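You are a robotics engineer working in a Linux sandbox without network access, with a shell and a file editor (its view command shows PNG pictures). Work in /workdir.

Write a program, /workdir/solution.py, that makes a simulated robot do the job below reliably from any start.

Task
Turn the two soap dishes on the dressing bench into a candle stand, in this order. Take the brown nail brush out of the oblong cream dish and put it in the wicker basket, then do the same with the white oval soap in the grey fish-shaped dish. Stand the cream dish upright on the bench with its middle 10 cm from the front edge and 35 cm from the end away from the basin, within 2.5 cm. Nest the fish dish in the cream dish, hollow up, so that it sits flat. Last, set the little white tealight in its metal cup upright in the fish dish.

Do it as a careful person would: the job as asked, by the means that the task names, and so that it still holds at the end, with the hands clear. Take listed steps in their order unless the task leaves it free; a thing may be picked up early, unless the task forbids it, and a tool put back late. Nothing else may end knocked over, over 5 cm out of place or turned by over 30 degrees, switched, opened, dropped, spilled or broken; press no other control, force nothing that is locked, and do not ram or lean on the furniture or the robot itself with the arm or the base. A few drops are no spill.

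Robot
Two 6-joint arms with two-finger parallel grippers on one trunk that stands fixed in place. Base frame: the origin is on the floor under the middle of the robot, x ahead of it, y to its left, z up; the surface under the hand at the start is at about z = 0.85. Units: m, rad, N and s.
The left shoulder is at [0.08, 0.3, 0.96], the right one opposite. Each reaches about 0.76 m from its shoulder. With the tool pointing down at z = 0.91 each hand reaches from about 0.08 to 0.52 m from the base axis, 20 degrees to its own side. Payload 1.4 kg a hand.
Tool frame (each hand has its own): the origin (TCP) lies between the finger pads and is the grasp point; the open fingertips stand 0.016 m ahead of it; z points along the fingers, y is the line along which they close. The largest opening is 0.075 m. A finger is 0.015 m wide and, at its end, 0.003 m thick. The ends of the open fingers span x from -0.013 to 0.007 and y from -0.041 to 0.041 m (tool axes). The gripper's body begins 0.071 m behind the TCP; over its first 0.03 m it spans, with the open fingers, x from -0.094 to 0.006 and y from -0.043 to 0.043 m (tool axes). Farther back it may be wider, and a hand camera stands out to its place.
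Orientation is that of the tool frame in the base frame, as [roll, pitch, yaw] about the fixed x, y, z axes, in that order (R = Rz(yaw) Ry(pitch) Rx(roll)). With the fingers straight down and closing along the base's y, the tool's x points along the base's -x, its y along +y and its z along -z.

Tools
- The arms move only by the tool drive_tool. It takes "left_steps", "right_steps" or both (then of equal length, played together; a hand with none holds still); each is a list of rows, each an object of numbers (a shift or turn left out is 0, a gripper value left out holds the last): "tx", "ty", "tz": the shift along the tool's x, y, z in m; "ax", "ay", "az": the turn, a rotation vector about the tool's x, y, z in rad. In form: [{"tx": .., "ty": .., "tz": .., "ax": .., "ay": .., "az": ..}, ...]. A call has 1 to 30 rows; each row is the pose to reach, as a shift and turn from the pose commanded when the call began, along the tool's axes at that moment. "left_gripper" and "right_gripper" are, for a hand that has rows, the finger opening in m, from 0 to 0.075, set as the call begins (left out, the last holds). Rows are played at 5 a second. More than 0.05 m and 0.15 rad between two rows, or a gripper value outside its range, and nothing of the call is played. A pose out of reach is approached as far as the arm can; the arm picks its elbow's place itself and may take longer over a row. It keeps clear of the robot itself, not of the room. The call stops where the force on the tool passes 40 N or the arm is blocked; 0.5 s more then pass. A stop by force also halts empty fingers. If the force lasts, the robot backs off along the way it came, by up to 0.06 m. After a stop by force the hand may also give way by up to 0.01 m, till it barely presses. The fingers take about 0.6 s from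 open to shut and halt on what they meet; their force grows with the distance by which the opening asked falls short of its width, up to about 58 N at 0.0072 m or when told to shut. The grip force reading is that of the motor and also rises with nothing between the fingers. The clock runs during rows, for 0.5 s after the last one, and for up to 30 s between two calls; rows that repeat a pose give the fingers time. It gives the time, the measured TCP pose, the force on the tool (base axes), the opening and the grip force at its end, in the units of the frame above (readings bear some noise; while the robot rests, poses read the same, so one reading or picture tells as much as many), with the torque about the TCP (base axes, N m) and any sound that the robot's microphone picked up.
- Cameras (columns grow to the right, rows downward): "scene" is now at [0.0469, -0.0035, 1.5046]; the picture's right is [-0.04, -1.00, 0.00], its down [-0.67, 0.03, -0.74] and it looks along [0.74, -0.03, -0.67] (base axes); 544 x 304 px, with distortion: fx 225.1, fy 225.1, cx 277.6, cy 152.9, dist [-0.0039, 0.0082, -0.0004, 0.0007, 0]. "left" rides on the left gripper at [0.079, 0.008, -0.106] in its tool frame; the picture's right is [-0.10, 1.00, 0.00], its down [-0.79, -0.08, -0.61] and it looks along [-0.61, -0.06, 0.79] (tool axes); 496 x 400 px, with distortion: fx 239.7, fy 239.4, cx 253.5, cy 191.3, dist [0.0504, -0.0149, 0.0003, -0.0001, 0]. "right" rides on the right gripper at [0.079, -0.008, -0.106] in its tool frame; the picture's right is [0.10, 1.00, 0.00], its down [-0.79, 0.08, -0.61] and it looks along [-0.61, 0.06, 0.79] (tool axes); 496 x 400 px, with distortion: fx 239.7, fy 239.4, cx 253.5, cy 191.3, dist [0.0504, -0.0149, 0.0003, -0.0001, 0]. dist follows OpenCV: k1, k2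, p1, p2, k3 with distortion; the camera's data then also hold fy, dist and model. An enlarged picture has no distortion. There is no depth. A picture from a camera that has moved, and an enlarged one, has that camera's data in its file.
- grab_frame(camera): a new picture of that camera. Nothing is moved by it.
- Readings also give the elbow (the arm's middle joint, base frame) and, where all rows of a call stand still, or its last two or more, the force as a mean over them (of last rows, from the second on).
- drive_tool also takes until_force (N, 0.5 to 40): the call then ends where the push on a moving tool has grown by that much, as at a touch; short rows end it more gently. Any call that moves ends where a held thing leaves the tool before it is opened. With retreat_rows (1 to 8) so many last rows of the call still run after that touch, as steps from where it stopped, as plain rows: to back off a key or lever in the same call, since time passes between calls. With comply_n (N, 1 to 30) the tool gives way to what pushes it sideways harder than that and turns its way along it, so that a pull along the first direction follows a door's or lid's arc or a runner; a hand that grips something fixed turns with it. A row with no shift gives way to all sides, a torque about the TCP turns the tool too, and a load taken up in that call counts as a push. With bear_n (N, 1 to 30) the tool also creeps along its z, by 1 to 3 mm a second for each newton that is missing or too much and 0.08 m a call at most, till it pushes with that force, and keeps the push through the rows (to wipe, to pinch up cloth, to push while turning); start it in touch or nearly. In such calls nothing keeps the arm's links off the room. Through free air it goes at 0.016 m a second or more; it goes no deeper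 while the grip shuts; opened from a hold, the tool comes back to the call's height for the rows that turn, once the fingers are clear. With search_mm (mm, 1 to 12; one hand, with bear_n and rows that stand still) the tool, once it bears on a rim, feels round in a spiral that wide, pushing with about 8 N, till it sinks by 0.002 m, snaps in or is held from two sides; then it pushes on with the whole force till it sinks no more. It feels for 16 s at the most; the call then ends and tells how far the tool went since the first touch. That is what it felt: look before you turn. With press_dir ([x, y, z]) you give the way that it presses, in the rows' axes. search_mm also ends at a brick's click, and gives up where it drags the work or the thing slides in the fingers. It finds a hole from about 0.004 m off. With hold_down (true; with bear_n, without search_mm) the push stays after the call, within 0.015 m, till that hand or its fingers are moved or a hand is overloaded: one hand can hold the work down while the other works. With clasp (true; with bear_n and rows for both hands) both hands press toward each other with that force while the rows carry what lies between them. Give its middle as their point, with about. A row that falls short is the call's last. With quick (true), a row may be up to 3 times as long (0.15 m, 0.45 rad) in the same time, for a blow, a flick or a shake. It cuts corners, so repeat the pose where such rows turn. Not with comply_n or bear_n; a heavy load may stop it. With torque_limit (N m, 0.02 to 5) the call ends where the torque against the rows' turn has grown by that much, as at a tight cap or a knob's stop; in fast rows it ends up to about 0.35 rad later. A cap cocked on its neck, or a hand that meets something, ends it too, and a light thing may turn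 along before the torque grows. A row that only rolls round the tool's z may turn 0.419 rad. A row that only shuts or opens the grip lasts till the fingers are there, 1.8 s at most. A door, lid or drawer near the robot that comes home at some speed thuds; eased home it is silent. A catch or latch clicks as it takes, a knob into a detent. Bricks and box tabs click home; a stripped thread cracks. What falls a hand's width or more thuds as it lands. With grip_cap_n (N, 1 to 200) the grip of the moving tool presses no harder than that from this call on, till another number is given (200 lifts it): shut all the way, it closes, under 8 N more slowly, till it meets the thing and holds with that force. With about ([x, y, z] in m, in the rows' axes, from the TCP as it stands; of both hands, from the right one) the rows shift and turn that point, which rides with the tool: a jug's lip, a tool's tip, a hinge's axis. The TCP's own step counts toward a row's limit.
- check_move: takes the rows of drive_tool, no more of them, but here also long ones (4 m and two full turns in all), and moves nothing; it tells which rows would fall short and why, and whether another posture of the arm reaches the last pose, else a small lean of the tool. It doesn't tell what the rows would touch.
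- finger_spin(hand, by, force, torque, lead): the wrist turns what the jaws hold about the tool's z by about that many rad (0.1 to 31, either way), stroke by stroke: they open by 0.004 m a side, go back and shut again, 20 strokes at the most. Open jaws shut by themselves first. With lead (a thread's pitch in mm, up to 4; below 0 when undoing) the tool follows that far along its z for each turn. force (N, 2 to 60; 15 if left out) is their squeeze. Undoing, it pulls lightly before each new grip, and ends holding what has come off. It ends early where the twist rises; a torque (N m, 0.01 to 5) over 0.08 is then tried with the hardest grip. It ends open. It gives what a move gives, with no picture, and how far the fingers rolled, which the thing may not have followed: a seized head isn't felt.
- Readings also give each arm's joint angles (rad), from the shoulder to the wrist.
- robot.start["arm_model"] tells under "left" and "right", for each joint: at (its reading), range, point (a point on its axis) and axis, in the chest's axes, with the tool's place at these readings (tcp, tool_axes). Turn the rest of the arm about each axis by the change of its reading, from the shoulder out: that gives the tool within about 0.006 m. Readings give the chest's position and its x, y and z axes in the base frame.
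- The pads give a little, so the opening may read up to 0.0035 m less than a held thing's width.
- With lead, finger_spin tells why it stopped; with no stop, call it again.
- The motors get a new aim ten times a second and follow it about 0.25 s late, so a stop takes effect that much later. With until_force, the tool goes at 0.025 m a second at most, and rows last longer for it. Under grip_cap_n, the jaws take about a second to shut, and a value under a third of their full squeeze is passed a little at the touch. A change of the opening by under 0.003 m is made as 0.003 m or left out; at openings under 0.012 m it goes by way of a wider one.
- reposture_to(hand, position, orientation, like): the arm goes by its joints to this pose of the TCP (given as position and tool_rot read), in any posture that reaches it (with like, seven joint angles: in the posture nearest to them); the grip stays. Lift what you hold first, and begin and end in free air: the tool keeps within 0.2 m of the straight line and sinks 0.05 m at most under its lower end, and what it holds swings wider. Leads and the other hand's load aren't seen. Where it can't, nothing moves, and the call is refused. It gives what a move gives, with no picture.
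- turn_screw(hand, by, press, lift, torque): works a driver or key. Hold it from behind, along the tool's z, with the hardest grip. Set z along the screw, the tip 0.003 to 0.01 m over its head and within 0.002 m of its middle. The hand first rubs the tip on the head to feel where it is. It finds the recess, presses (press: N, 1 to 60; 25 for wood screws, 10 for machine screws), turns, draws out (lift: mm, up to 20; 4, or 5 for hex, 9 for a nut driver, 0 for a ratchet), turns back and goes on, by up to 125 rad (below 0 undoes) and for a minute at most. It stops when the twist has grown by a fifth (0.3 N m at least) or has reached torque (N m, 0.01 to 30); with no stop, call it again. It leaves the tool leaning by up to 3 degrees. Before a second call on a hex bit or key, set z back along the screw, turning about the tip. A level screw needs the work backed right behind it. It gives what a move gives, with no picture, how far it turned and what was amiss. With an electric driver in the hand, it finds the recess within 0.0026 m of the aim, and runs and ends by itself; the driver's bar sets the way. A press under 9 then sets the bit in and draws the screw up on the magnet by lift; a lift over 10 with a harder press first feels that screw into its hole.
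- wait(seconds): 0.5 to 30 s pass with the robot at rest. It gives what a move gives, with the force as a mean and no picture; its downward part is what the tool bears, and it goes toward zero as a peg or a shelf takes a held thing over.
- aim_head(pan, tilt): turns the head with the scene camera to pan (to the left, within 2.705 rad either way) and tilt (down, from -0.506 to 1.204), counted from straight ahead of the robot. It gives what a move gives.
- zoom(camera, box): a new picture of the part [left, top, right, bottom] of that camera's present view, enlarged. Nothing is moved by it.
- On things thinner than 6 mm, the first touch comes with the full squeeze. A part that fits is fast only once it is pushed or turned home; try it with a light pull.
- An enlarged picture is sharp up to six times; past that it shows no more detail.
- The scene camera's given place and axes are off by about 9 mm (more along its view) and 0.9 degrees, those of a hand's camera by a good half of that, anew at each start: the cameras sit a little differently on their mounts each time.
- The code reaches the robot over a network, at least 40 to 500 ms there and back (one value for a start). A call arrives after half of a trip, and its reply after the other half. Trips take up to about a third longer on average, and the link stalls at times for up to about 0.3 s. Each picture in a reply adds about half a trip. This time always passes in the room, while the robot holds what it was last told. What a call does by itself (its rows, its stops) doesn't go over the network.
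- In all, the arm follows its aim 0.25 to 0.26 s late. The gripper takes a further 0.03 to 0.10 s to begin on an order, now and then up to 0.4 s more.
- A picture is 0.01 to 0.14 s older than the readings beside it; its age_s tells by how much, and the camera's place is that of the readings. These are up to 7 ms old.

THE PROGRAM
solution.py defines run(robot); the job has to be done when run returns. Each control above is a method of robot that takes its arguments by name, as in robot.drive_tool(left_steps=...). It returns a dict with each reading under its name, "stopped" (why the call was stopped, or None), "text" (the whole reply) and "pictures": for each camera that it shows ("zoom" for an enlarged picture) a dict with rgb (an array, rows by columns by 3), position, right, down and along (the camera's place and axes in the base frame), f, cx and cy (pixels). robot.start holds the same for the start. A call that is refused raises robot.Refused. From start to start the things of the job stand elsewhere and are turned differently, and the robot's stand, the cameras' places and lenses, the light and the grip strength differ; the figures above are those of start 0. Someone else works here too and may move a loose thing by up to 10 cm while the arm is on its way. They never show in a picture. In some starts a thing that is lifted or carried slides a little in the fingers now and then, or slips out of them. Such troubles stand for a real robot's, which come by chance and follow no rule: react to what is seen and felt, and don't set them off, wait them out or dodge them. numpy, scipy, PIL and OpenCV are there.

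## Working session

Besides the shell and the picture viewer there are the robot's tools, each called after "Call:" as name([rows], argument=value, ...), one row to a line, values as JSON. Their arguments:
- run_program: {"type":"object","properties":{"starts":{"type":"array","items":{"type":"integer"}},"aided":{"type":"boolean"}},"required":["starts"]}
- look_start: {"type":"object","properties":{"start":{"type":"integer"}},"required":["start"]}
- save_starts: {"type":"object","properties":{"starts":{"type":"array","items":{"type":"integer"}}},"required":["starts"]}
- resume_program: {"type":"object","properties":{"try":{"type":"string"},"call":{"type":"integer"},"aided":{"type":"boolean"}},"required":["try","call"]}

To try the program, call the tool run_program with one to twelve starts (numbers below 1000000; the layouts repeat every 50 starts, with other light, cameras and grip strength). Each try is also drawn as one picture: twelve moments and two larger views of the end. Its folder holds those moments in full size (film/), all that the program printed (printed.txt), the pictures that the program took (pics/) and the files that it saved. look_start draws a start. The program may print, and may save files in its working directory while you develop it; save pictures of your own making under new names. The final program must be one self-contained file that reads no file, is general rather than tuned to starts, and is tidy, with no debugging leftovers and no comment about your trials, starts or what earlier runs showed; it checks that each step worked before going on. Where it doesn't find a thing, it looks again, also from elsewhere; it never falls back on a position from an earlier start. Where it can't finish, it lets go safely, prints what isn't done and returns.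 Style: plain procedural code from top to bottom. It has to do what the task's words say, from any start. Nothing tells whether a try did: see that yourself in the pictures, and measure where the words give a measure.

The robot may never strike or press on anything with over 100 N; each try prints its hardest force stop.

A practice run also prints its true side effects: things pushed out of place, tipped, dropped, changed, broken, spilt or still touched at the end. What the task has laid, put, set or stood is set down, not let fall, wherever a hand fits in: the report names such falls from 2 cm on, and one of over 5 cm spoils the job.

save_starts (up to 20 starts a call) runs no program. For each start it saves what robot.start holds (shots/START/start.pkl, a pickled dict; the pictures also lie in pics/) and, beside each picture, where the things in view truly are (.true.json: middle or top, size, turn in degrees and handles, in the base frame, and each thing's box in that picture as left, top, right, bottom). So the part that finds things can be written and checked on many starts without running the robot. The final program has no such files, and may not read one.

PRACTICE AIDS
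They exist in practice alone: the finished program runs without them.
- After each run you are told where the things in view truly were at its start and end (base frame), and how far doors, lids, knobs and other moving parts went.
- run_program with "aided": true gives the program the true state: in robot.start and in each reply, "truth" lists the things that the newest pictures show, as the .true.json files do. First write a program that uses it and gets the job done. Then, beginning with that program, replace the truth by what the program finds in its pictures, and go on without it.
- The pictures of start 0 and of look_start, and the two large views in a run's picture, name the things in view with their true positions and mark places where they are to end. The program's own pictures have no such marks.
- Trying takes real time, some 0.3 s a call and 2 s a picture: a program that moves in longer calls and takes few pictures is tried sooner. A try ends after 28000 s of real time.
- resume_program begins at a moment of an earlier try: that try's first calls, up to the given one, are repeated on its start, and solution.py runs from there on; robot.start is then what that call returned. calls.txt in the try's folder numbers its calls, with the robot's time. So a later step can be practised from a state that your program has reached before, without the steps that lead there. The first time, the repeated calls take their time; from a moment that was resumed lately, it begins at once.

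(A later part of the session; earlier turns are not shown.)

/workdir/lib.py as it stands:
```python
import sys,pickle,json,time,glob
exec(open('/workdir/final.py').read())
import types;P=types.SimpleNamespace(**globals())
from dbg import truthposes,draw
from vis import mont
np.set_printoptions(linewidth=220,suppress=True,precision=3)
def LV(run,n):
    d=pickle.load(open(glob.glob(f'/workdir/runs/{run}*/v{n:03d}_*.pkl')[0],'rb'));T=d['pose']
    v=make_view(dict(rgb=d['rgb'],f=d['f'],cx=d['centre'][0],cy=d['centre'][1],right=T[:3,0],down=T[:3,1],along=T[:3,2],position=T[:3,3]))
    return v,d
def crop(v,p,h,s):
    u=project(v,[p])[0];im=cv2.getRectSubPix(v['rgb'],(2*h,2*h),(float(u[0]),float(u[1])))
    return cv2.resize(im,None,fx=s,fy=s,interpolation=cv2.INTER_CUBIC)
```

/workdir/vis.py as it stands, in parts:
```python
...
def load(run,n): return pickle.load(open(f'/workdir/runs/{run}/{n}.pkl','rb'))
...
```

```bash
cd /workdir; cat > sl.sh <<'EOF'
# usage: sl.sh run pattern [width]
grep -E "$2" runs/$1/log.txt | sed 's/^\[\([0-9]*\) [0-9]*\/[0-9]*\]/\1/; s/  */ /g; s/\[ /[/g' | cut -c1-${3:-170}
EOF
sh sl.sh 017_start7 'watch|down|PUT|PICK|!!|find|end'; cat > t19.py <<'EOF'
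from lib import *
np.set_printoptions(precision=2)
D=pickle.load(open(f'runs/{sys.argv[1]}/drives.pkl','rb'))
for d in D:
    if int(sys.argv[2])<=d['n']<=int(sys.argv[3]):
        print(d['n'],len(d['cmd']),'dc',np.degrees(d['cmd'][-1]-d['c0']),'dq',np.degrees(d['q']-d['q0']),'lag',np.degrees(d['cmd'][-1]-d['q']))
EOF
python3 t19.py 017_start0 189 209; python3 t19.py 017_start0 31 36
```

```text
20 down left True (451.2 -34.5 888.5 y179 l161.8) miss [0.1 -0.6 -0.4 0.1 0.1 -0. ] lag [-0.3 -0.2 4.5] F [4.8, -5.0, 0.1]
22 PICK brush True 0.0354
34 down left True (708.6 164.6 894.0 y77 l139.1) miss [-0.9 -0.3 0.7 -0.2 0. 0.1] lag [-0.6 -1.1 2. ] F [-6.6, 1.4, -1.7]
34 PUT True 0.0354
57 down left True (460.8 244.5 878.5 y179 l179.9) miss [-0.9 -0.1 -2. 0.2 0.2 0.1] lag [-2. -1.1 1.7] F [-0.4, 0.6, -1.0]
59 PICK soap True 0.0452
74 down left True (709.5 50.8 897.5 y-99 l134.0) miss [-0.9 -0. -7.9 0.3 0.6 -0.1] lag [3.2 -1.3 18.9] F [-2.0, 0.2, -2.1]
74 PUT True 0.0452
97 down right True (456.4 -78.4 877.5 y177 l160.5) miss [-0.4 -0. -0. -0. 0.2 0.1] lag [-0.5 2.5 -2.2] F [-6.1, -1.7, -1.1]
99 PICK cream True 0.0034
109 down right True (445.0 59.5 881.2 y175 l160.1) miss [-1. -0.4 -1.5 0. 0.1 0.1] lag [2.7 3.5 12.4] F [1.7, 1.5, -2.6]
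109 PUT True 0.0034
131 down left True (460.9 289.3 882.8 y179 l159.9) miss [-0.8 -0.1 -0.3 -0.1 0.3 -0. ] lag [1.6 -2.9 -0.1] F [-4.3, -0.8, -0.7]
133 PICK fish True 0.0034
135 !! drive_tool stopped in row 5 (left hand): the held thing left the tool; the commanded pose is now the measured one []
135 PUT False 0.0
145 find fish True 0.78 (470.4 223.0 850.0 y-12 l0.0)
157 down left True (476.8 268.0 882.7 y169 l159.9) miss [0.5 0.2 0.5 0.1 0.3 -0. ] lag [0.9 -1. 4.2] F [1.6, 0.8, -0.7]
159 PICK fish True 0.0034
171 watch 0.78 was [-1.3 1. 20.2] [0.3 0.2 -0.8] now [-2.6 -1.7 20.2] [0.4 0.4 -0.3] true [-2. -2. 19.] t0 y0.0
176 down left True (447.7 152.4 905.0 y178 l159.3) miss [-0.1 -0.3 -0.9 -0.1 0. 0. ] lag [-0.2 -3. 7.4] F [-1.8, -0.3, -3.4]
177 watch 0.77 was [-0.1 -0.4 18.2] [-0.1 0. -0.1] now [-0.4 -1. 18.2] [0.2 0.1 -0.3] true [0. -1. 17.] t1 y0.0
182 down left True (447.7 153.3 901.8 y178 l159.0) miss [-0.9 -0. 0. -0.1 -0. 0. ] lag [-0.1 -2.2 5.2] F [0.9, -1.1, -1.8]
183 watch 0.78 was [-0.7 -0.1 16.1] [-0.1 -0. 0. ] now [-0.9 -0.6 16.2] [-0. -0. -0.2] true [0. -1. 15.] t1 y0.0
186 down left True (447.6 153.8 901.7 y179 l158.9) miss [0.1 0.3 0.4 -0. -0. -0.1] lag [0.7 -1.6 4. ] F [-1.8, 0.1, -2.2]
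186 PUT True 0.0034
197 watch 0.75 was [0.7 0.2 14. ] [0. 0. 2.7] now [6. -0.3 12.7] [0.3 -4.3 0. ] true [7. 0. 13.] t6 y0.0
208 down left True (450.1 149.6 895.4 y177 l159.8) miss [0.4 0.7 -0.7 -0. -0.4 0.1] lag [-3. -2. -4.9] F [-0.9, 1.1, 0.8]
210 PICK fish True 0.0034
222 watch 0.80 was [-0.7 1.1 18.3] [0.7 0.2 -0. ] now [-1. -0.4 18.3] [0.9 0.2 0.5] true [0. 0. 17.] t0 y1.0
227 down left True (447.9 151.1 901.6 y178 l160.1) miss [0.1 -0. 0.1 -0.3 0.1 -0.1] lag [-1. -1.4 4. ] F [-2.8, -0.8, -2.5]
228 watch 0.77 was [-0.1 -0.2 19.3] [-0.3 0.1 -0.2] now [-0.4 -1.2 19.3] [0.1 0. -0.4] true [0. -1. 19.] t1 y0.0
229 down left True (448.0 152.4 898.3 y178 l159.7) miss [-0.4 -0.3 0.1 0.1 0. -0.3] lag [-0.6 -1.1 4. ] F [2.3, -0.1, -1.1]
230 watch 0.77 was [-0.6 -0.3 16. ] [0.1 0. -0.3] now [-0.8 -0.4 16. ] [0.2 0. -0.2] true [0. 0. 16.] t1 y0.0
233 down left True (448.3 152.6 898.1 y178 l159.5) miss [-0.4 0.2 0. 0.1 0.1 0.1] lag [-0. -3. 3.5] F [-0.5, -0.3, -0.6]
233 PUT True 0.0034
244 watch 0.79 was [-0.2 1.3 14. ] [0. 0. -0.4] now [0.6 1.5 14.4] [0.1 -0.6 0.3] true [0. 1. 15.] t1 y0.0
258 down left True (417.9 -147.8 866.7 y128 l152.8) miss [0.9 -1.4 1.4 -0.7 -0.2 -0.1] lag [-3.9 6.2 -10.8] F [3.9, -6.0, 3.5]
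260 PICK tealight True 0.0372
271 down left True (447.0 111.6 891.5 y89 l154.8) miss [-1. -0. -0.5 -0.2 0.3 -0.1] lag [0.5 0.1 -5.6] F [-4.1, 0.9, 1.4]
271 PUT True 0.0369
283 watch 0.80 was [0.8 1.5 14. ] [0. 0. -0.3] now [0.6 1.4 14.5] [0.1 -0.5 0.3] true [0. 1. 15.] t1 y0.0
283 end 1134s real
189 4 dc [-0.3  -1.44  0.89 -0.88 -0.32 -0.46] dq [-0.18  0.35 -0.82 -0.07  0.09 -0.22] lag [-0.15 -1.02  0.47 -0.28 -1.03 -0.09]
190 5 dc [ 0.12  1.32  3.11 -2.75  0.25  0.07] dq [ 0.02  0.63  4.27 -3.39  0.03  0.04] lag [-0.06 -0.32 -0.69  0.36 -0.81 -0.06]
191 4 dc [ 0.04  0.39 -2.12  1.31 -0.48  0.05] dq [ 0.17 -0.25 -1.81  0.83  0.05  0.04] lag [-0.18  0.31 -1.    0.84 -1.34 -0.05]
192 4 dc [-0.12 -0.59  2.02 -1.09 -0.51 -0.04] dq [-0.11  0.6   1.23 -0.65 -0.45 -0.07] lag [-0.19 -0.88 -0.2   0.4  -1.4  -0.02]
195 4 dc [-0.43 -1.1   1.87 -1.28 -0.79 -0.5 ] dq [-0.2  -0.17  0.64 -0.36 -0.58 -0.04] lag [-0.41 -1.85  1.03 -0.4  -1.6  -0.47]
196 4 dc [-0.22 -0.4   0.51 -0.45 -0.14 -0.37] dq [-0.2  -0.34  0.54 -0.38 -0.12 -0.64] lag [-0.43 -1.9   1.   -0.47 -1.63 -0.19]
197 4 dc [-0.01 -0.35  0.68 -0.59 -0.06  0.11] dq [-0.01 -0.01  0.02 -0.01 -0.   -0.01] lag [-0.43 -2.24  1.66 -1.05 -1.68 -0.07]
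198 4 dc [-0.   -0.33  0.64 -0.58 -0.05  0.12] dq [-0.05 -1.73  3.35 -2.3  -0.11  0.2 ] lag [-0.39 -0.85 -1.05  0.67 -1.62 -0.15]
199 4 dc [ 0.03  0.8  -1.51  0.85  0.01 -0.01] dq [-0.13  0.47 -3.05  1.58 -0.2  -0.2 ] lag [-0.23 -0.52  0.49 -0.06 -1.41  0.05]
201 5 dc [ 0.13  0.06  2.18 -1.24  0.29 -0.07] dq [ 0.06 -0.01  2.31 -0.82 -0.37 -0.08] lag [-0.16 -0.45  0.37 -0.48 -0.76  0.06]
202 4 dc [-0.01  0.45 -0.78  0.05  0.39 -0.03] dq [-0.03  0.37 -0.95  0.06  0.26 -0.06] lag [-0.14 -0.37  0.53 -0.49 -0.63  0.09]
203 4 dc [ 0.05 -0.34  0.93 -0.57  0.24  0.05] dq [-0.    0.32 -0.27 -0.19 -0.09  0.  ] lag [-0.08 -1.04  1.73 -0.87 -0.29  0.13]
204 4 dc [ 0.04 -0.73  1.32 -0.49  0.29  0.03] dq [ 0.   -0.85  1.69 -1.01  0.03 -0.  ] lag [-0.04 -0.92  1.36 -0.35 -0.03  0.16]
205 4 dc [ 0.04 -0.06 -0.03  0.29  0.28  0.04] dq [ 0.01 -0.25  0.55 -0.25 -0.01  0.01] lag [-0.01 -0.72  0.78  0.19  0.26  0.19]
207 4 dc [ 0.16  0.76 -1.67  1.4   0.53  0.03] dq [ 0.14  0.12 -0.62  1.14  0.95  0.1 ] lag [ 0.01 -0.08 -0.27  0.45 -0.17  0.12]
208 4 dc [ 0.07  0.77 -1.35  0.46 -0.25  0.02] dq [ 0.1   1.06 -2.14  0.99  0.13 -0.02] lag [-0.02 -0.36  0.52 -0.09 -0.54  0.16]
209 4 dc [-0.02 -0.32  0.85 -0.58 -0.33  0.  ] dq [-0.16 -0.22  0.78 -0.44 -0.66 -0.01] lag [ 0.12 -0.47  0.59 -0.23 -0.2   0.17]
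32 5 dc [-2.8   0.3   0.09 -0.36 -6.02  3.7 ] dq [-2.45 -0.    0.56 -0.83 -5.33  3.14] lag [-0.19 -1.43  0.89 -0.96 -0.49  0.33]
33 4 dc [-0.26  0.13  0.18 -0.13 -0.42  0.26] dq [-0.3  -0.26  0.52 -0.35 -0.71  0.33] lag [-0.15 -1.05  0.55 -0.73 -0.2   0.27]
34 4 dc [-0.04  0.34 -0.47  0.35  0.04  0.09] dq [-0.01  0.07  0.52 -0.25 -0.07  0.01] lag [-0.18 -0.78 -0.44 -0.13 -0.08  0.34]
35 4 dc [-0.03  0.51 -1.3   0.81  0.08  0.08] dq [ 0.02 -0.14 -1.99  1.21  0.21  0.19] lag [-0.24 -0.13  0.24 -0.53 -0.21  0.23]
36 3 dc [0. 0. 0. 0. 0. 0.] dq [-0.01  0.13  0.2  -0.5  -0.08  0.11] lag [-0.23 -0.26  0.04 -0.03 -0.12  0.12]
```

```bash
cd /workdir; ls; wc -l p1.py p2.py p3.py p4.py dev.py lib.py; cat mk.sh sl.sh; cat p1.py
```

```text
D.pkl
D2.pkl
S.pkl
S2.pkl
V.pkl
__pycache__
a.txt
b.txt
cnt
dbg.py
dev.py
ex.py
exlib.py
final.py
grid.py
kin.py
lib.py
mk.sh
mont.py
old
p1.py
p1_keep.py
p1_param.py
p2.py
p3.py
p4.py
pics
reach.py
runs
shots
sl.sh
solution.py
start0
t1.py
t10.py
t11.py
t12.py
t13.py
t14.py
t15.py
t16.py
t17.py
t18.py
t19.py
t2.py
t3.py
t4.py
t5.py
t6.py
t7.py
t8.py
t9.py
tab.py
vis.py
  458 p1.py
  161 p2.py
  204 p3.py
  345 p4.py
   76 dev.py
   13 lib.py
 1257 total
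cat p1.py p2.py p3.py p4.py > final.py; cat final.py dev.py > solution.py; python3 -m py_compile solution.py && python3 -m pyflakes final.py 2>/dev/null; true
# usage: sl.sh run pattern [width]
grep -E "$2" runs/$1/log.txt | sed 's/^\[\([0-9]*\) [0-9]*\/[0-9]*\]/\1/; s/  */ /g; s/\[ /[/g' | cut -c1-${3:-170}
import functools

import cv2
import numpy as np
from scipy.spatial.transform import Rotation

BENCH_Z = 0.85

# ---------------------------------------------------------------- poses

def frame(position=(0, 0, 0), rotation=np.eye(3)):
    pose = np.eye(4)
    pose[:3, :3] = rotation
    pose[:3, 3] = position
    return pose


def turn(vector):
    return Rotation.from_rotvec(vector).as_matrix()


def standing(x, y, z, yaw):
    return frame((x, y, z), turn([0, 0, yaw]))


def yaw_of(pose):
    return np.arctan2(pose[1, 0], pose[0, 0])


def lean_of(pose):
    return np.arccos(np.clip(pose[2, 2], -1, 1))


def apply(pose, points):
    """Points (m x 3) carried by one pose or by a stack of poses."""
    return np.asarray(points) @ np.swapaxes(pose[..., :3, :3], -1, -2) + pose[..., None, :3, 3]


def nudge(pose, step):
    """The pose shifted by step[:3] and turned about its own origin by step[3:], in outer axes."""
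    return frame(pose[:3, 3] + step[:3], turn(step[3:]) @ pose[:3, :3])


def step_between(a, b):
    return np.r_[b[:3, 3] - a[:3, 3], Rotation.from_matrix(b[:3, :3] @ a[:3, :3].T).as_rotvec()]


def unit(v):
    return v / (np.linalg.norm(v, axis=-1, keepdims=True) + 1e-12)


inv = np.linalg.inv


def cheapest(cost, pool, rounds=30):
    """Refine a pool of trial rows by differential evolution. Gives the cheapest row and its cost."""
    random = np.random.default_rng(0)
    low, high = pool.min(0), pool.max(0)
    costs = cost(pool)
    for _ in range(rounds):
        keep = np.argsort(costs)[:40]
        a, b, c = pool[random.choice(keep, (3, 160))]
        trial = np.clip(a + (b - c) * random.uniform(0, 0.9, (160, 1)) ** 2
                        + random.normal(0, 0.004, a.shape) * (high - low), low, high)
        pool, costs = np.r_[pool[keep], trial], np.r_[costs[keep], cost(trial)]
    return pool[costs.argmin()], costs.min()


def scatter(ranges, count=3000):
    low, high = np.array(ranges, float).T
    return np.random.default_rng(1).uniform(low, high, (count, len(low)))

# ---------------------------------------------------------------- shapes
# A thing's frame has its origin under its middle, x along its length (the fish's tail at -x) and z up.

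EDGE_HEIGHT = dict(cream=0.024, fish=0.029, brush=0.02, soap=0.017, tealight=0.016, basket=0.09)
SYMMETRY = dict(cream=np.pi, fish=2 * np.pi, brush=np.pi, soap=np.pi, tealight=0.0, basket=np.pi)
# From the bottom up: a later thing may lie in an earlier one and hide it.
LAYERS = ('basket', 'cream', 'fish', 'brush', 'soap', 'tealight')
# What holds other things: the height of its floor, and the half length and width within which they lie on it.
FLOORS = dict(basket=(0.008, 0.135, 0.095), cream=(0.010, 0.05, 0.035), fish=(0.004, 0.05, 0.035))
NESTED_HEIGHT = 0.015


def resample(path, count):
    """Evenly spaced points and tangents along a path."""
    path = np.asarray(path, float)
    length = np.r_[0, np.cumsum(np.linalg.norm(np.diff(path, axis=0), axis=1))]
    at = (np.arange(count) + 0.5) / count * length[-1]
    ahead, behind, points = (np.stack([np.interp(at + d, length, c) for c in path.T], 1) for d in (1e-4, -1e-4, 0))
    return points, unit(ahead - behind)


def oval(a, b, z):
    angle = np.linspace(0, 2 * np.pi, 145)
    return np.c_[a * np.cos(angle), b * np.sin(angle), np.full(145, z)]


def oblong(a, b, radius, z):
    angle = (np.arange(4)[:, None] + np.linspace(0, 1, 10)).ravel() * np.pi / 2
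    middle = np.repeat([[1, 1], [-1, 1], [-1, -1], [1, -1]], 10, 0) * [a - radius, b - radius]
    path = np.c_[middle + radius * np.c_[np.cos(angle), np.sin(angle)], np.full(40, z)]
    return np.r_[path, path[:1]]


@functools.lru_cache(None)
def body_parts(kind):
    """Points on the convex parts of a thing's outside, in its own frame."""
    parts = dict(brush=[[oblong(0.048, 0.023, 0.004, 0), oblong(0.047, 0.018, 0.004, 0.027)]],
                 soap=[[oval(0.032 * np.sin(a), 0.023 * np.sin(a), 0.0165 * (1 - np.cos(a))) for a in (0.4, 1, 1.57, 2.3)]],
                 cream=[[oblong(0.055, 0.038, 0.02, 0), oblong(0.0625, 0.045, 0.025, 0.024)]],
                 fish=[[oval(0.038, 0.027, 0), oval(0.067, 0.0445, 0.029)], [oblong(0.012, 0.024, 0.004, 0.022) - [0.078, 0, 0]]],
                 tealight=[[oval(0.019, 0.019, 0), oval(0.019, 0.019, 0.017)]],
                 basket=[[oblong(0.148, 0.105, 0.033, 0.095)]])[kind]
    return [np.concatenate([resample(ring, 12 if kind in ('soap', 'tealight') else 24)[0] for ring in part]) for part in parts]


def body_points(kind):
    return np.concatenate(body_parts(kind))


def silhouette(points, eye):
    """The outline of a convex cloud of points, anticlockwise as seen from the eye."""
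    toward = unit(eye - points.mean(0))
    across = unit(np.cross([0.01, 1, 0.02], toward))
    flat = (points - eye) @ np.c_[across, np.cross(toward, across)] / ((eye - points) @ toward)[:, None]
    hull = cv2.convexHull(flat.astype(np.float32) * 1000, returnPoints=False).ravel()
    return points[np.r_[hull, hull[0]]]


def egg_silhouette(eye):
    radii = np.array([0.0325, 0.0238, 0.0175])
    middle = np.array([0, 0, 0.017])
    away = (eye - middle) / radii
    far = np.linalg.norm(away)
    toward = away / far
    across = unit(np.cross([0.01, 1, 0.02], toward))
    ring = oval(1, 1, 0)[:, :2] @ np.array([across, np.cross(toward, across)])
    return middle + radii * (toward / far + np.sqrt(1 - 1 / far ** 2) * ring)


def outline(kind, eye):
    """Edges of a thing in its own frame: points, tangents, and two ways in which (brightness, warmth, greenness)
    may change when crossing each edge outward, scaled so that a clear edge gives about 1 a pixel.
    A thick lip shows its edge a little farther out or lower where it faces the eye."""
    if kind == 'cream':
        edges = [(oblong(0.0623, 0.0449, 0.0254, 0.024), 72, [(-30, 0, 0)], (0.0004, 0)),
                 (oblong(0.0593, 0.0419, 0.0224, 0.024), 72, [(30, 0, 0)], (-0.0004, 0))]
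    elif kind == 'fish':
        side = np.array([[-0.069, 0.0126, 0.0239], [-0.086, 0.0247, 0.0239]])
        notch = np.array([[-0.0894, 0.019, 0.0239], [-0.0847, 0, 0.0239], [-0.0894, -0.019, 0.0239]])
        bowl = np.r_[oval(0.0667, 0.0445, 0.0295), oval(0.068, 0.0465, 0.0282), oval(0.0648, 0.0445, 0.022),
                     oval(0.06, 0.0412, 0.012), oval(0.054, 0.0338, 0.004)]
        near = np.arctan2(eye[1] * 0.045, eye[0] * 0.068) + np.linspace(-1.2, 1.2, 30)
        edges = [(silhouette(bowl, eye), 90, [(50, 0, -100), (-30, 0, 0)], (0, 0)),
                 (np.c_[0.0653 * np.cos(near), 0.044 * np.sin(near), np.full(30, 0.0307)], 36, [(50, 0, -100)], (0, 0))]
        edges += [(path, count, [(10, -40, 200)], (0, -0.0023))
                  for path, count in ((side, 9), (notch, 14), (side[::-1] * [1, -1, 1], 9))]
    elif kind == 'brush':
        block = np.r_[oblong(0.047, 0.0178, 0.004, 0.0254), oblong(0.047, 0.0178, 0.004, 0.0128)]
        edges = [(silhouette(block, eye), 72, [(0, -40, 0)], (0, 0))]
    elif kind == 'soap':
        edges = [(egg_silhouette(eye), 56, [(-30, 0, 0)], (0, 0))]
    elif kind == 'tealight':
        edges = [(oval(0.0182, 0.0182, 0.0163), 40, [(-20, 80, 0)], (0, 0.0006))]
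    elif kind == 'basket':
        body = np.r_[oblong(0.148, 0.1052, 0.033, 0.093), oblong(0.143, 0.1002, 0.028, 0.1006),
                     oblong(0.1323, 0.0924, 0.0235, 0.0067)]
        edges = [(silhouette(body, eye), 160, [(0, -12, -25)], (0, 0))]
    elif kind == 'bench':
        edges = [([[0, 0, -0.003], [0, -0.8, -0.003]], 120, [(-40, 0, 0)], (0, 0))]
    else:
        finger = np.array([[-0.0352, 0.0375, -0.025], [-0.0086, 0.0375, 0.0135], [0.0047, 0.0375, 0.016],
                           [0.0047, 0.0404, 0.016], [0.006, 0.0442, -0.012], [0.007, 0.0506, -0.03]])
        edges = [(path[i:i + 2], count, [(10, 0, 0)], (0, 0))
                 for path in (finger[::-1], finger * [1, -1, 1]) for i, count in enumerate((12, 8, 3, 8, 12))]
    parts = []
    for path, count, changes, (out, up) in edges:
        points, tangents = resample(path, count)
        outward = np.cross(tangents, [0, 0, 1])
        facing = np.tanh(3 * np.sum(outward * unit(eye - points), 1))[:, None]
        parts.append((points + facing * (out * outward + [0, 0, up]), tangents,
                      np.tile(changes[0] + changes[-1], (count, 1))))
    return [np.concatenate(column) for column in zip(*parts)]

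# ---------------------------------------------------------------- pictures

FINE = (3, 2, 1.5, 0.9)


def make_view(picture):
    """A distortion-free picture as maps of log brightness, warmth and greenness, with its camera."""
    rgb = picture['rgb']
    f, cx, cy = picture['f'], picture['cx'], picture['cy']
    if 'dist' in picture:
        lens = np.array([[f, 0, cx], [0, picture['fy'], cy], [0, 0, 1]])
        rgb = cv2.undistort(rgb, lens, np.array(picture['dist']), None, np.array([[f, 0, cx], [0, f, cy], [0, 0, 1]]))
    red, green, blue = np.moveaxis(np.log(cv2.GaussianBlur(rgb.astype(np.float32), (0, 0), 0.6) + 8), -1, 0)
    maps = np.dstack([(red + green + blue) / 3, red - blue, green - (red + blue) / 2])
    maps[..., 1:] = cv2.GaussianBlur(maps[..., 1:], (0, 0), 0.8)
    light = maps[..., 0] > np.percentile(maps[..., 0], 50)
    maps -= np.median(maps[light], 0)
    soft = cv2.blur(maps, (5, 5))
    hand = cv2.morphologyEx(((soft[..., 0] < -0.75) & (soft[..., 1] < 0.13)).astype(np.uint8), cv2.MORPH_OPEN,
                            np.ones((3, 3), np.uint8))
    count, label, stats, _ = cv2.connectedComponentsWithStats(hand)
    hand = (hand > 0) & (stats[label, cv2.CC_STAT_AREA] > 1500)
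    free = 1 - cv2.dilate((hand | (rgb.max(2) == 0)).astype(np.uint8), np.ones((11, 11), np.uint8))
    u, _, vt = np.linalg.svd(np.c_[picture['right'], picture['down'], picture['along']])
    return dict(rgb=rgb, maps=maps, free=free.astype(np.float32), f=f, centre=np.array([cx, cy]),
                pose=frame(picture['position'], u @ vt))


def project(view, points, pose=None):
    local = apply(inv(view['pose'] if pose is None else pose), points)
    return view['centre'] + view['f'] * local[..., :2] / np.maximum(local[..., 2:], 1e-3)


def sample(image, pixels):
    pixels = np.clip(pixels, -100, 5000).astype(np.float32)
    flat = pixels.reshape(-1, pixels.shape[-2] if pixels.ndim > 2 else 1, 2)
    values = cv2.remap(image, flat, None, cv2.INTER_LINEAR)
    return values.reshape(pixels.shape[:-1] + image.shape[2:])


def blanked(view, things):
    """The view without the parts that the given things, as (kind, pose), cover."""
    free = view['free'].copy()
    for kind, pose in things:
        for part in body_parts(kind):
            if apply(inv(view['pose']) @ pose, part)[:, 2].min() > 0.01:
                hull = cv2.convexHull(np.int32(np.clip(project(view, apply(pose, part)), -2000, 2000)))
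                cv2.fillConvexPoly(free, hull, 0)
                cv2.polylines(free, [hull], True, 0, 5)
    return dict(view, free=free)


def find_edges(view, kind, pose, reach):
    """For each point of a thing's outline, the edges that the picture shows across it within reach pixels."""
    camera = view['pose']
    points, tangents, change = outline(kind, apply(inv(pose), [camera[:3, 3]])[0])
    points, tangents = apply(pose, points), tangents @ pose[:3, :3].T
    pixels = project(view, points, camera)
    along = unit(project(view, points + 1e-4 * tangents, camera) - pixels)
    normal = np.c_[-along[:, 1], along[:, 0]]
    offsets = np.arange(-reach - 1.5, reach + 1.6, 0.5)
    line = pixels[:, None] + offsets[:, None] * normal[:, None]
    profile = sum(sample(view['maps'], line + k * along[:, None]) for k in (-1.3, 0, 1.3)) / 3
    slope = np.einsum('njc,nkc->njk', profile[:, 3:] - profile[:, :-3], change.reshape(-1, 2, 3)).max(2) / 1.5
    before, here, after = slope[:, :-2], slope[:, 1:-1], slope[:, 2:]
    peak = (here > before) & (here >= after) & (here > 0)
    where = offsets[1:-4] + 0.75 + 0.25 * np.where(peak, (after - before) / (2 * here - before - after + 1e-9), 0)
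    free = sample(view['free'], line[:, 2:-3]) > 0.99
    strength = np.where(peak & free, here ** 2 / (here ** 2 + 0.25), 0)
    local = apply(inv(camera), points)
    seen = free[:, free.shape[1] // 2] & (local[:, 2] > 0.03)
    pull = view['f'] / local[:, 2:] * np.c_[normal, -np.sum(normal * local[:, :2], 1) / local[:, 2]]
    return dict(points=points, pull=pull @ camera[:3, :3].T, where=where, strength=strength * seen[:, None],
                seen=seen, pixels=pixels, normal=normal)


def edges_of_all(view, kinds, poses, reach):
    """The edges at each thing's outline, but for what lies on it. The first pose is the camera's."""
    view, things = dict(view, pose=poses[0]), list(zip(kinds, poses[1:]))
    return [find_edges(blanked(view, [thing for thing in things if kind in LAYERS[:3] and thing[0] in LAYERS[LAYERS.index(kind) + 1:]]),
                       kind, pose, reach) for kind, pose in things]


def match_of(edges):
    """How well an outline lies on edges (0 to 1), and what share of it is in view."""
    hits = (edges['strength'] * np.exp(-edges['where'] ** 2 / 2.0)).max(1)
    return hits.sum() / max(edges['seen'].sum(), 0.3 * len(hits)), edges['seen'].mean()


def fit(view, things, camera_spread=None, start=None, widths=(6, 3, 1.5, 0.9)):
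    """Move things, and the camera if its covariance is given, till their outlines lie on the picture's edges.
    things: list of (kind, expected pose, six standard deviations). Gives the poses, camera first,
    each thing's match and the camera's remaining covariance."""
    expected = [view['pose']] + [pose for _, pose, _ in things]
    slack = np.concatenate([np.zeros(6)] + [s for _, _, s in things])
    prior = np.diag(1 / np.maximum(slack, 1e-6) ** 2)
    if camera_spread is not None:
        prior[:6, :6] = inv(camera_spread + 1e-12 * np.eye(6))
    kinds, poses = [kind for kind, _, _ in things], list(expected if start is None else start)
    for width in widths:
        rows, wheres, strengths = [], [], []
        for i, edges in enumerate(edges_of_all(view, kinds, poses, np.ceil(2.5 * width)), 1):
            row = np.zeros((len(edges['pull']), len(slack)))
            for k, sign in ((0, -1), (i, 1)):
                arm = edges['points'] - poses[k][:3, 3]
                row[:, 6 * k:6 * k + 6] = sign * np.c_[edges['pull'], np.cross(arm, edges['pull'])]
            rows.append(row * edges['seen'][:, None])
            wheres.append(edges['where'])
            strengths.append(edges['strength'])
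        rows, where, strength = np.concatenate(rows), np.concatenate(wheres), np.concatenate(strengths)
        drift = np.concatenate([step_between(a, b) for a, b in zip(expected, poses)])
        step = np.zeros(len(slack))
        for _ in range(8):
            weight = strength ** 2 * np.exp(-(where - (rows @ step)[:, None]) ** 2 / (2 * width ** 2))
            weight /= (weight.sum(1, keepdims=True) + 0.15) * (1.5 + width ** 2)
            normal = rows.T @ (rows * weight.sum(1)[:, None]) + prior
            step = np.linalg.solve(normal, rows.T @ (weight * where).sum(1) - prior @ drift)
        poses = [nudge(pose, step[6 * k:6 * k + 6]) for k, pose in enumerate(poses)]
    return poses, [match_of(edges) for edges in edges_of_all(view, kinds, poses, 3)], inv(normal)[:6, :6]


def plan_view(view, low, high, z, pitch):
    """The picture laid flat on the plane at height z: maps and visibility over a grid of x and y."""
    xs, ys = np.arange(low[0], high[0], pitch), np.arange(low[1], high[1], pitch)
    grid = np.dstack(np.meshgrid(xs, ys, [z], indexing='ij'))
    pixels = project(view, grid)
    return xs, ys, sample(view['maps'], pixels), sample(view['free'], pixels) > 0.99


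def has_colour(view, kind, pose):
    """Whether the picture has the thing's own brightness, warmth and greenness where it would be."""
    patches = dict(
        cream=[(oblong(0.056, 0.039, 0.02, 0.022), (-1.0, -0.02, 0.012), (0.1, 0.16, 0.06))],
        fish=[(oval(0.058, 0.038, 0.025), (-1.0, -0.06, 0.002), (0.15, 0.1, 0.02)),
              (oval(0.004, 0.008, 0.026) + [-0.078, 0, 0], (-0.9, 0.0, -0.04), (0.1, 0.16, -0.004))],
        brush=[(oblong(0.035, 0.01, 0.005, 0.026), (-1.3, 0.12, 0.01), (-0.1, 0.3, 0.048)),
               (oblong(0.06, 0.034, 0.01, 0.02), (-1.2, -0.1, -0.1), (0.4, 0.2, 0.045))],
        soap=[(oval(0.015, 0.01, 0.025), (-0.25, -0.1, -0.014), (0.6, 0.03, 0.006))],
        tealight=[(oval(0.011, 0.011, 0.016), (-0.35, -0.2, -0.025), (0.6, -0.05, -0.002))],
        basket=[(oblong(0.14, 0.098, 0.03, 0.095), (-1.2, 0.25, 0.03), (0.1, 0.7, 0.12))])[kind]
    for path, low, high in patches:
        pixels = project(view, apply(pose, resample(path, 40)[0]))
        free = sample(view['free'], pixels) > 0.99
        if free.sum() > 5:
            colour = np.median(sample(view['maps'], pixels[free]), 0)
            if (colour < low).any() or (colour > high).any():
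                return False
    return True


def edge_finder(maps, free):
    """Gives a function that maps where a picture has an edge of a given direction and change of colour."""
    slopes = np.gradient(cv2.GaussianBlur(maps, (0, 0), 0.8), axis=(0, 1))
    not_wicker = cv2.blur(maps[..., 1], (7, 7)) < 0.27

    @functools.lru_cache(None)
    def response(sector, change, wicker, width):
        if len(change) > 3:
            return np.maximum(response(sector, change[:3], wicker, width), response(sector, change[3:], wicker, width))
        first, second = (slope @ np.float32(change) for slope in slopes)
        across = np.maximum(first * np.cos(sector * np.pi / 8) + second * np.sin(sector * np.pi / 8), 0)
        strength = free * (wicker | not_wicker) * across ** 4 / (first ** 2 + second ** 2 + 0.1) ** 2
        return cv2.blur(cv2.dilate(np.float32(strength), np.ones((3, 3), np.uint8)), (width, width))
    return response


def sectors_of(normals):
    return np.round(np.arctan2(normals[:, 1], normals[:, 0]) / np.pi * 8).astype(int) % 16


def search(view, kind, foot, low, high, keep=4):
    """Look for a thing standing at height foot anywhere in a rectangle. Gives the best match and its pose."""
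    pitch, margin = (0.004, 60) if kind == 'basket' else (0.0015, 70)
    z = foot + EDGE_HEIGHT[kind]
    xs, ys, maps, free = plan_view(view, np.array(low) - margin * pitch, np.array(high) + margin * pitch, z, pitch)
    response = edge_finder(maps, cv2.erode(free.astype(np.uint8), np.ones((5, 5), np.uint8)))
    eye, middle = view['pose'][:3, 3], (np.array(low) + high) / 2
    rows, columns = len(xs) - 2 * margin, len(ys) - 2 * margin
    best, best_yaw = np.full((rows, columns), -1.0), np.zeros((rows, columns))
    for yaw in np.arange(0, SYMMETRY[kind] + 0.01, np.radians(7.5)):
        pose = standing(*middle, foot, yaw)
        points, tangents, changes = (part[::2] for part in outline(kind, apply(inv(pose), [eye])[0]))
        rays = [apply(pose, points + k * tangents) - eye for k in (0, 1e-4)]
        flat, ahead = (eye[:2] + ray[:, :2] * (z - eye[2]) / ray[:, 2:] for ray in rays)
        cells = np.clip(np.round((flat - middle) / pitch).astype(int) + margin, 0, 2 * margin)
        total = sum(response(sector, tuple(change), kind == 'basket', 3)[i:i + rows, j:j + columns]
                    for (i, j), sector, change in zip(cells, (sectors_of(ahead - flat) - 4) % 16, changes))
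        best_yaw[total > best] = yaw
        best = np.maximum(best, total)
    found = []
    for _ in range(keep):
        i, j = np.unravel_index(best.argmax(), best.shape)
        guess = standing(xs[i + margin], ys[j + margin], foot, best_yaw[i, j])
        best[max(i - 6, 0):i + 7, max(j - 6, 0):j + 7] = -1
        slack = sliding(kind, 0.02) + [0, 0, 0.007, 0, 0, 0]
        poses, [(match, seen)], _ = fit(view, [(kind, guess, slack)], widths=(4, 2.5, 1.5, 0.9))
        found.append((match * min(1, seen / 0.8) * has_colour(view, kind, poses[1]), poses[1]))
    return max(found, key=lambda hit: hit[0])


def sliding(kind, distance):
    """The slack of a thing that stands upright and may lie that far from where it is expected."""
    return np.array([distance, distance, 0, 0, 0, 10 * distance if SYMMETRY[kind] else 0])


def likeliest_camera(view, things, spread):
    """The camera's pose, within its spread, from which the things' outlines meet the most edges."""
    response = edge_finder(view['maps'], view['free'])
    height, width = view['free'].shape
    points, keys = [], []
    for kind, pose, _ in things:
        edges = find_edges(view, kind, pose, 1)
        changes = outline(kind, apply(inv(pose), [view['pose'][:3, 3]])[0])[2]
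        near = (np.abs(edges['pixels'] - view['centre']) < (0.6 * width, 0.6 * height)).all(1)
        points += list(edges['points'][near][::2])
        keys += [(sector, tuple(change), kind == 'basket', 5) for sector, change
                 in zip(sectors_of(edges['normal'][near, ::-1])[::2], changes[near][::2])]
    if not points:
        return view['pose']
    root = np.linalg.cholesky(spread)

    def cost(draws):
        steps = draws @ root.T
        local = (np.array(points) - view['pose'][:3, 3] - steps[:, None, :3]) @ turn(steps[:, 3:]) @ view['pose'][:3, :3]
        pixels = view['centre'] + view['f'] * local[..., :2] / np.maximum(local[..., 2:], 0.01)
        columns, rows = np.clip(np.round(pixels), 0, (width - 1, height - 1)).astype(int).T
        return 0.4 * np.sum(draws ** 2, 1) - sum(response(*key)[row, column] for key, row, column in zip(keys, rows, columns))
    return nudge(view['pose'], root @ cheapest(cost, np.random.default_rng(2).normal(0, 1.1, (10000, 6)))[0])


def locate(view, kind, pose, slack, pivot):
    """The pose of a thing that may have shifted, and turned about a pivot, by the six standard deviations; and its match."""
    swing = np.block([[np.eye(3), np.cross(view['pose'][:3, 3] - pivot, np.eye(3))], [np.zeros((3, 3)), np.eye(3)]]) * slack
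    things, found = [(kind, pose, np.zeros(6))], []
    starts = [nudge(view['pose'], swing @ draw) for draw in np.random.default_rng(3).normal(0, 0.4, (8, 6))]
    for start in [view['pose'], likeliest_camera(view, things, swing @ swing.T)] + starts:
        poses, [(match, _)], _ = fit(view, things, swing @ swing.T, [start, pose], FINE)
        surprise = np.sum(np.linalg.solve(swing, step_between(view['pose'], poses[0])) ** 2)
        found.append((match - 0.006 * surprise, match, view['pose'] @ inv(poses[0]) @ pose))
    return max(found, key=lambda hit: hit[0])[:0:-1]


def straight_steps(slope, stations, middle, slants):
    """For each row of a slope map, the step that shows along most of a straight line through it, and the line's slant."""
    steps = []
    for slant in slants:
        cuts = np.array([np.roll(slope[:, j], -int(round(slant * (j - middle)))) for j in stations])
        count = np.isfinite(cuts).sum(0)
        typical = np.take_along_axis(np.sort(cuts, 0), (0.3 * count).astype(int)[None], 0)[0]
        steps.append(np.where(count > 0.5 * len(stations), typical, 0))
    step = np.max(steps, 0)
    return step * (step == cv2.dilate(step, np.ones((15, 1)))[:, 0]), slants[np.argmax(steps, 0)]


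def find_bench_corner(view, beyond):
    """The corner of the bench top between its front edge and the end away from the basin,
    as a frame with x pointing to the back. The end lies at a y over beyond. None if either edge does not show."""
    pitch = 0.001
    xs, ys, maps, free = plan_view(view, (0.15, -0.2), (0.95, 0.65), BENCH_Z - 0.002, pitch)
    light = np.where(free, cv2.GaussianBlur(maps[..., 0], (0, 0), 1.2), np.nan)
    step, slant = straight_steps(np.gradient(light, axis=0), range(0, 500, 4), 250, np.arange(-0.1, 0.1, 0.004))
    fronts = np.flatnonzero((step > 0.012) & (xs < 0.6))
    if not len(fronts):
        return None
    i = fronts[-1]
    yaw = -np.arctan(slant[i])
    light[cv2.dilate(maps[..., 1], np.ones((9, 9))) > 0.2] = np.nan
    step, _ = straight_steps(-np.gradient(light, axis=1).T, range(i + 15, min(i + 380, len(xs)), 3), i,
                             np.tan(yaw) + np.arange(-0.032, 0.033, 0.004))
    ends = np.flatnonzero((step > 0.007) & (ys > beyond))
    if not len(ends):
        return None
    return standing(xs[i] + slant[i] * (ys[ends[0]] - ys[250]), ys[ends[0]] + 0.004, BENCH_Z, yaw)
```

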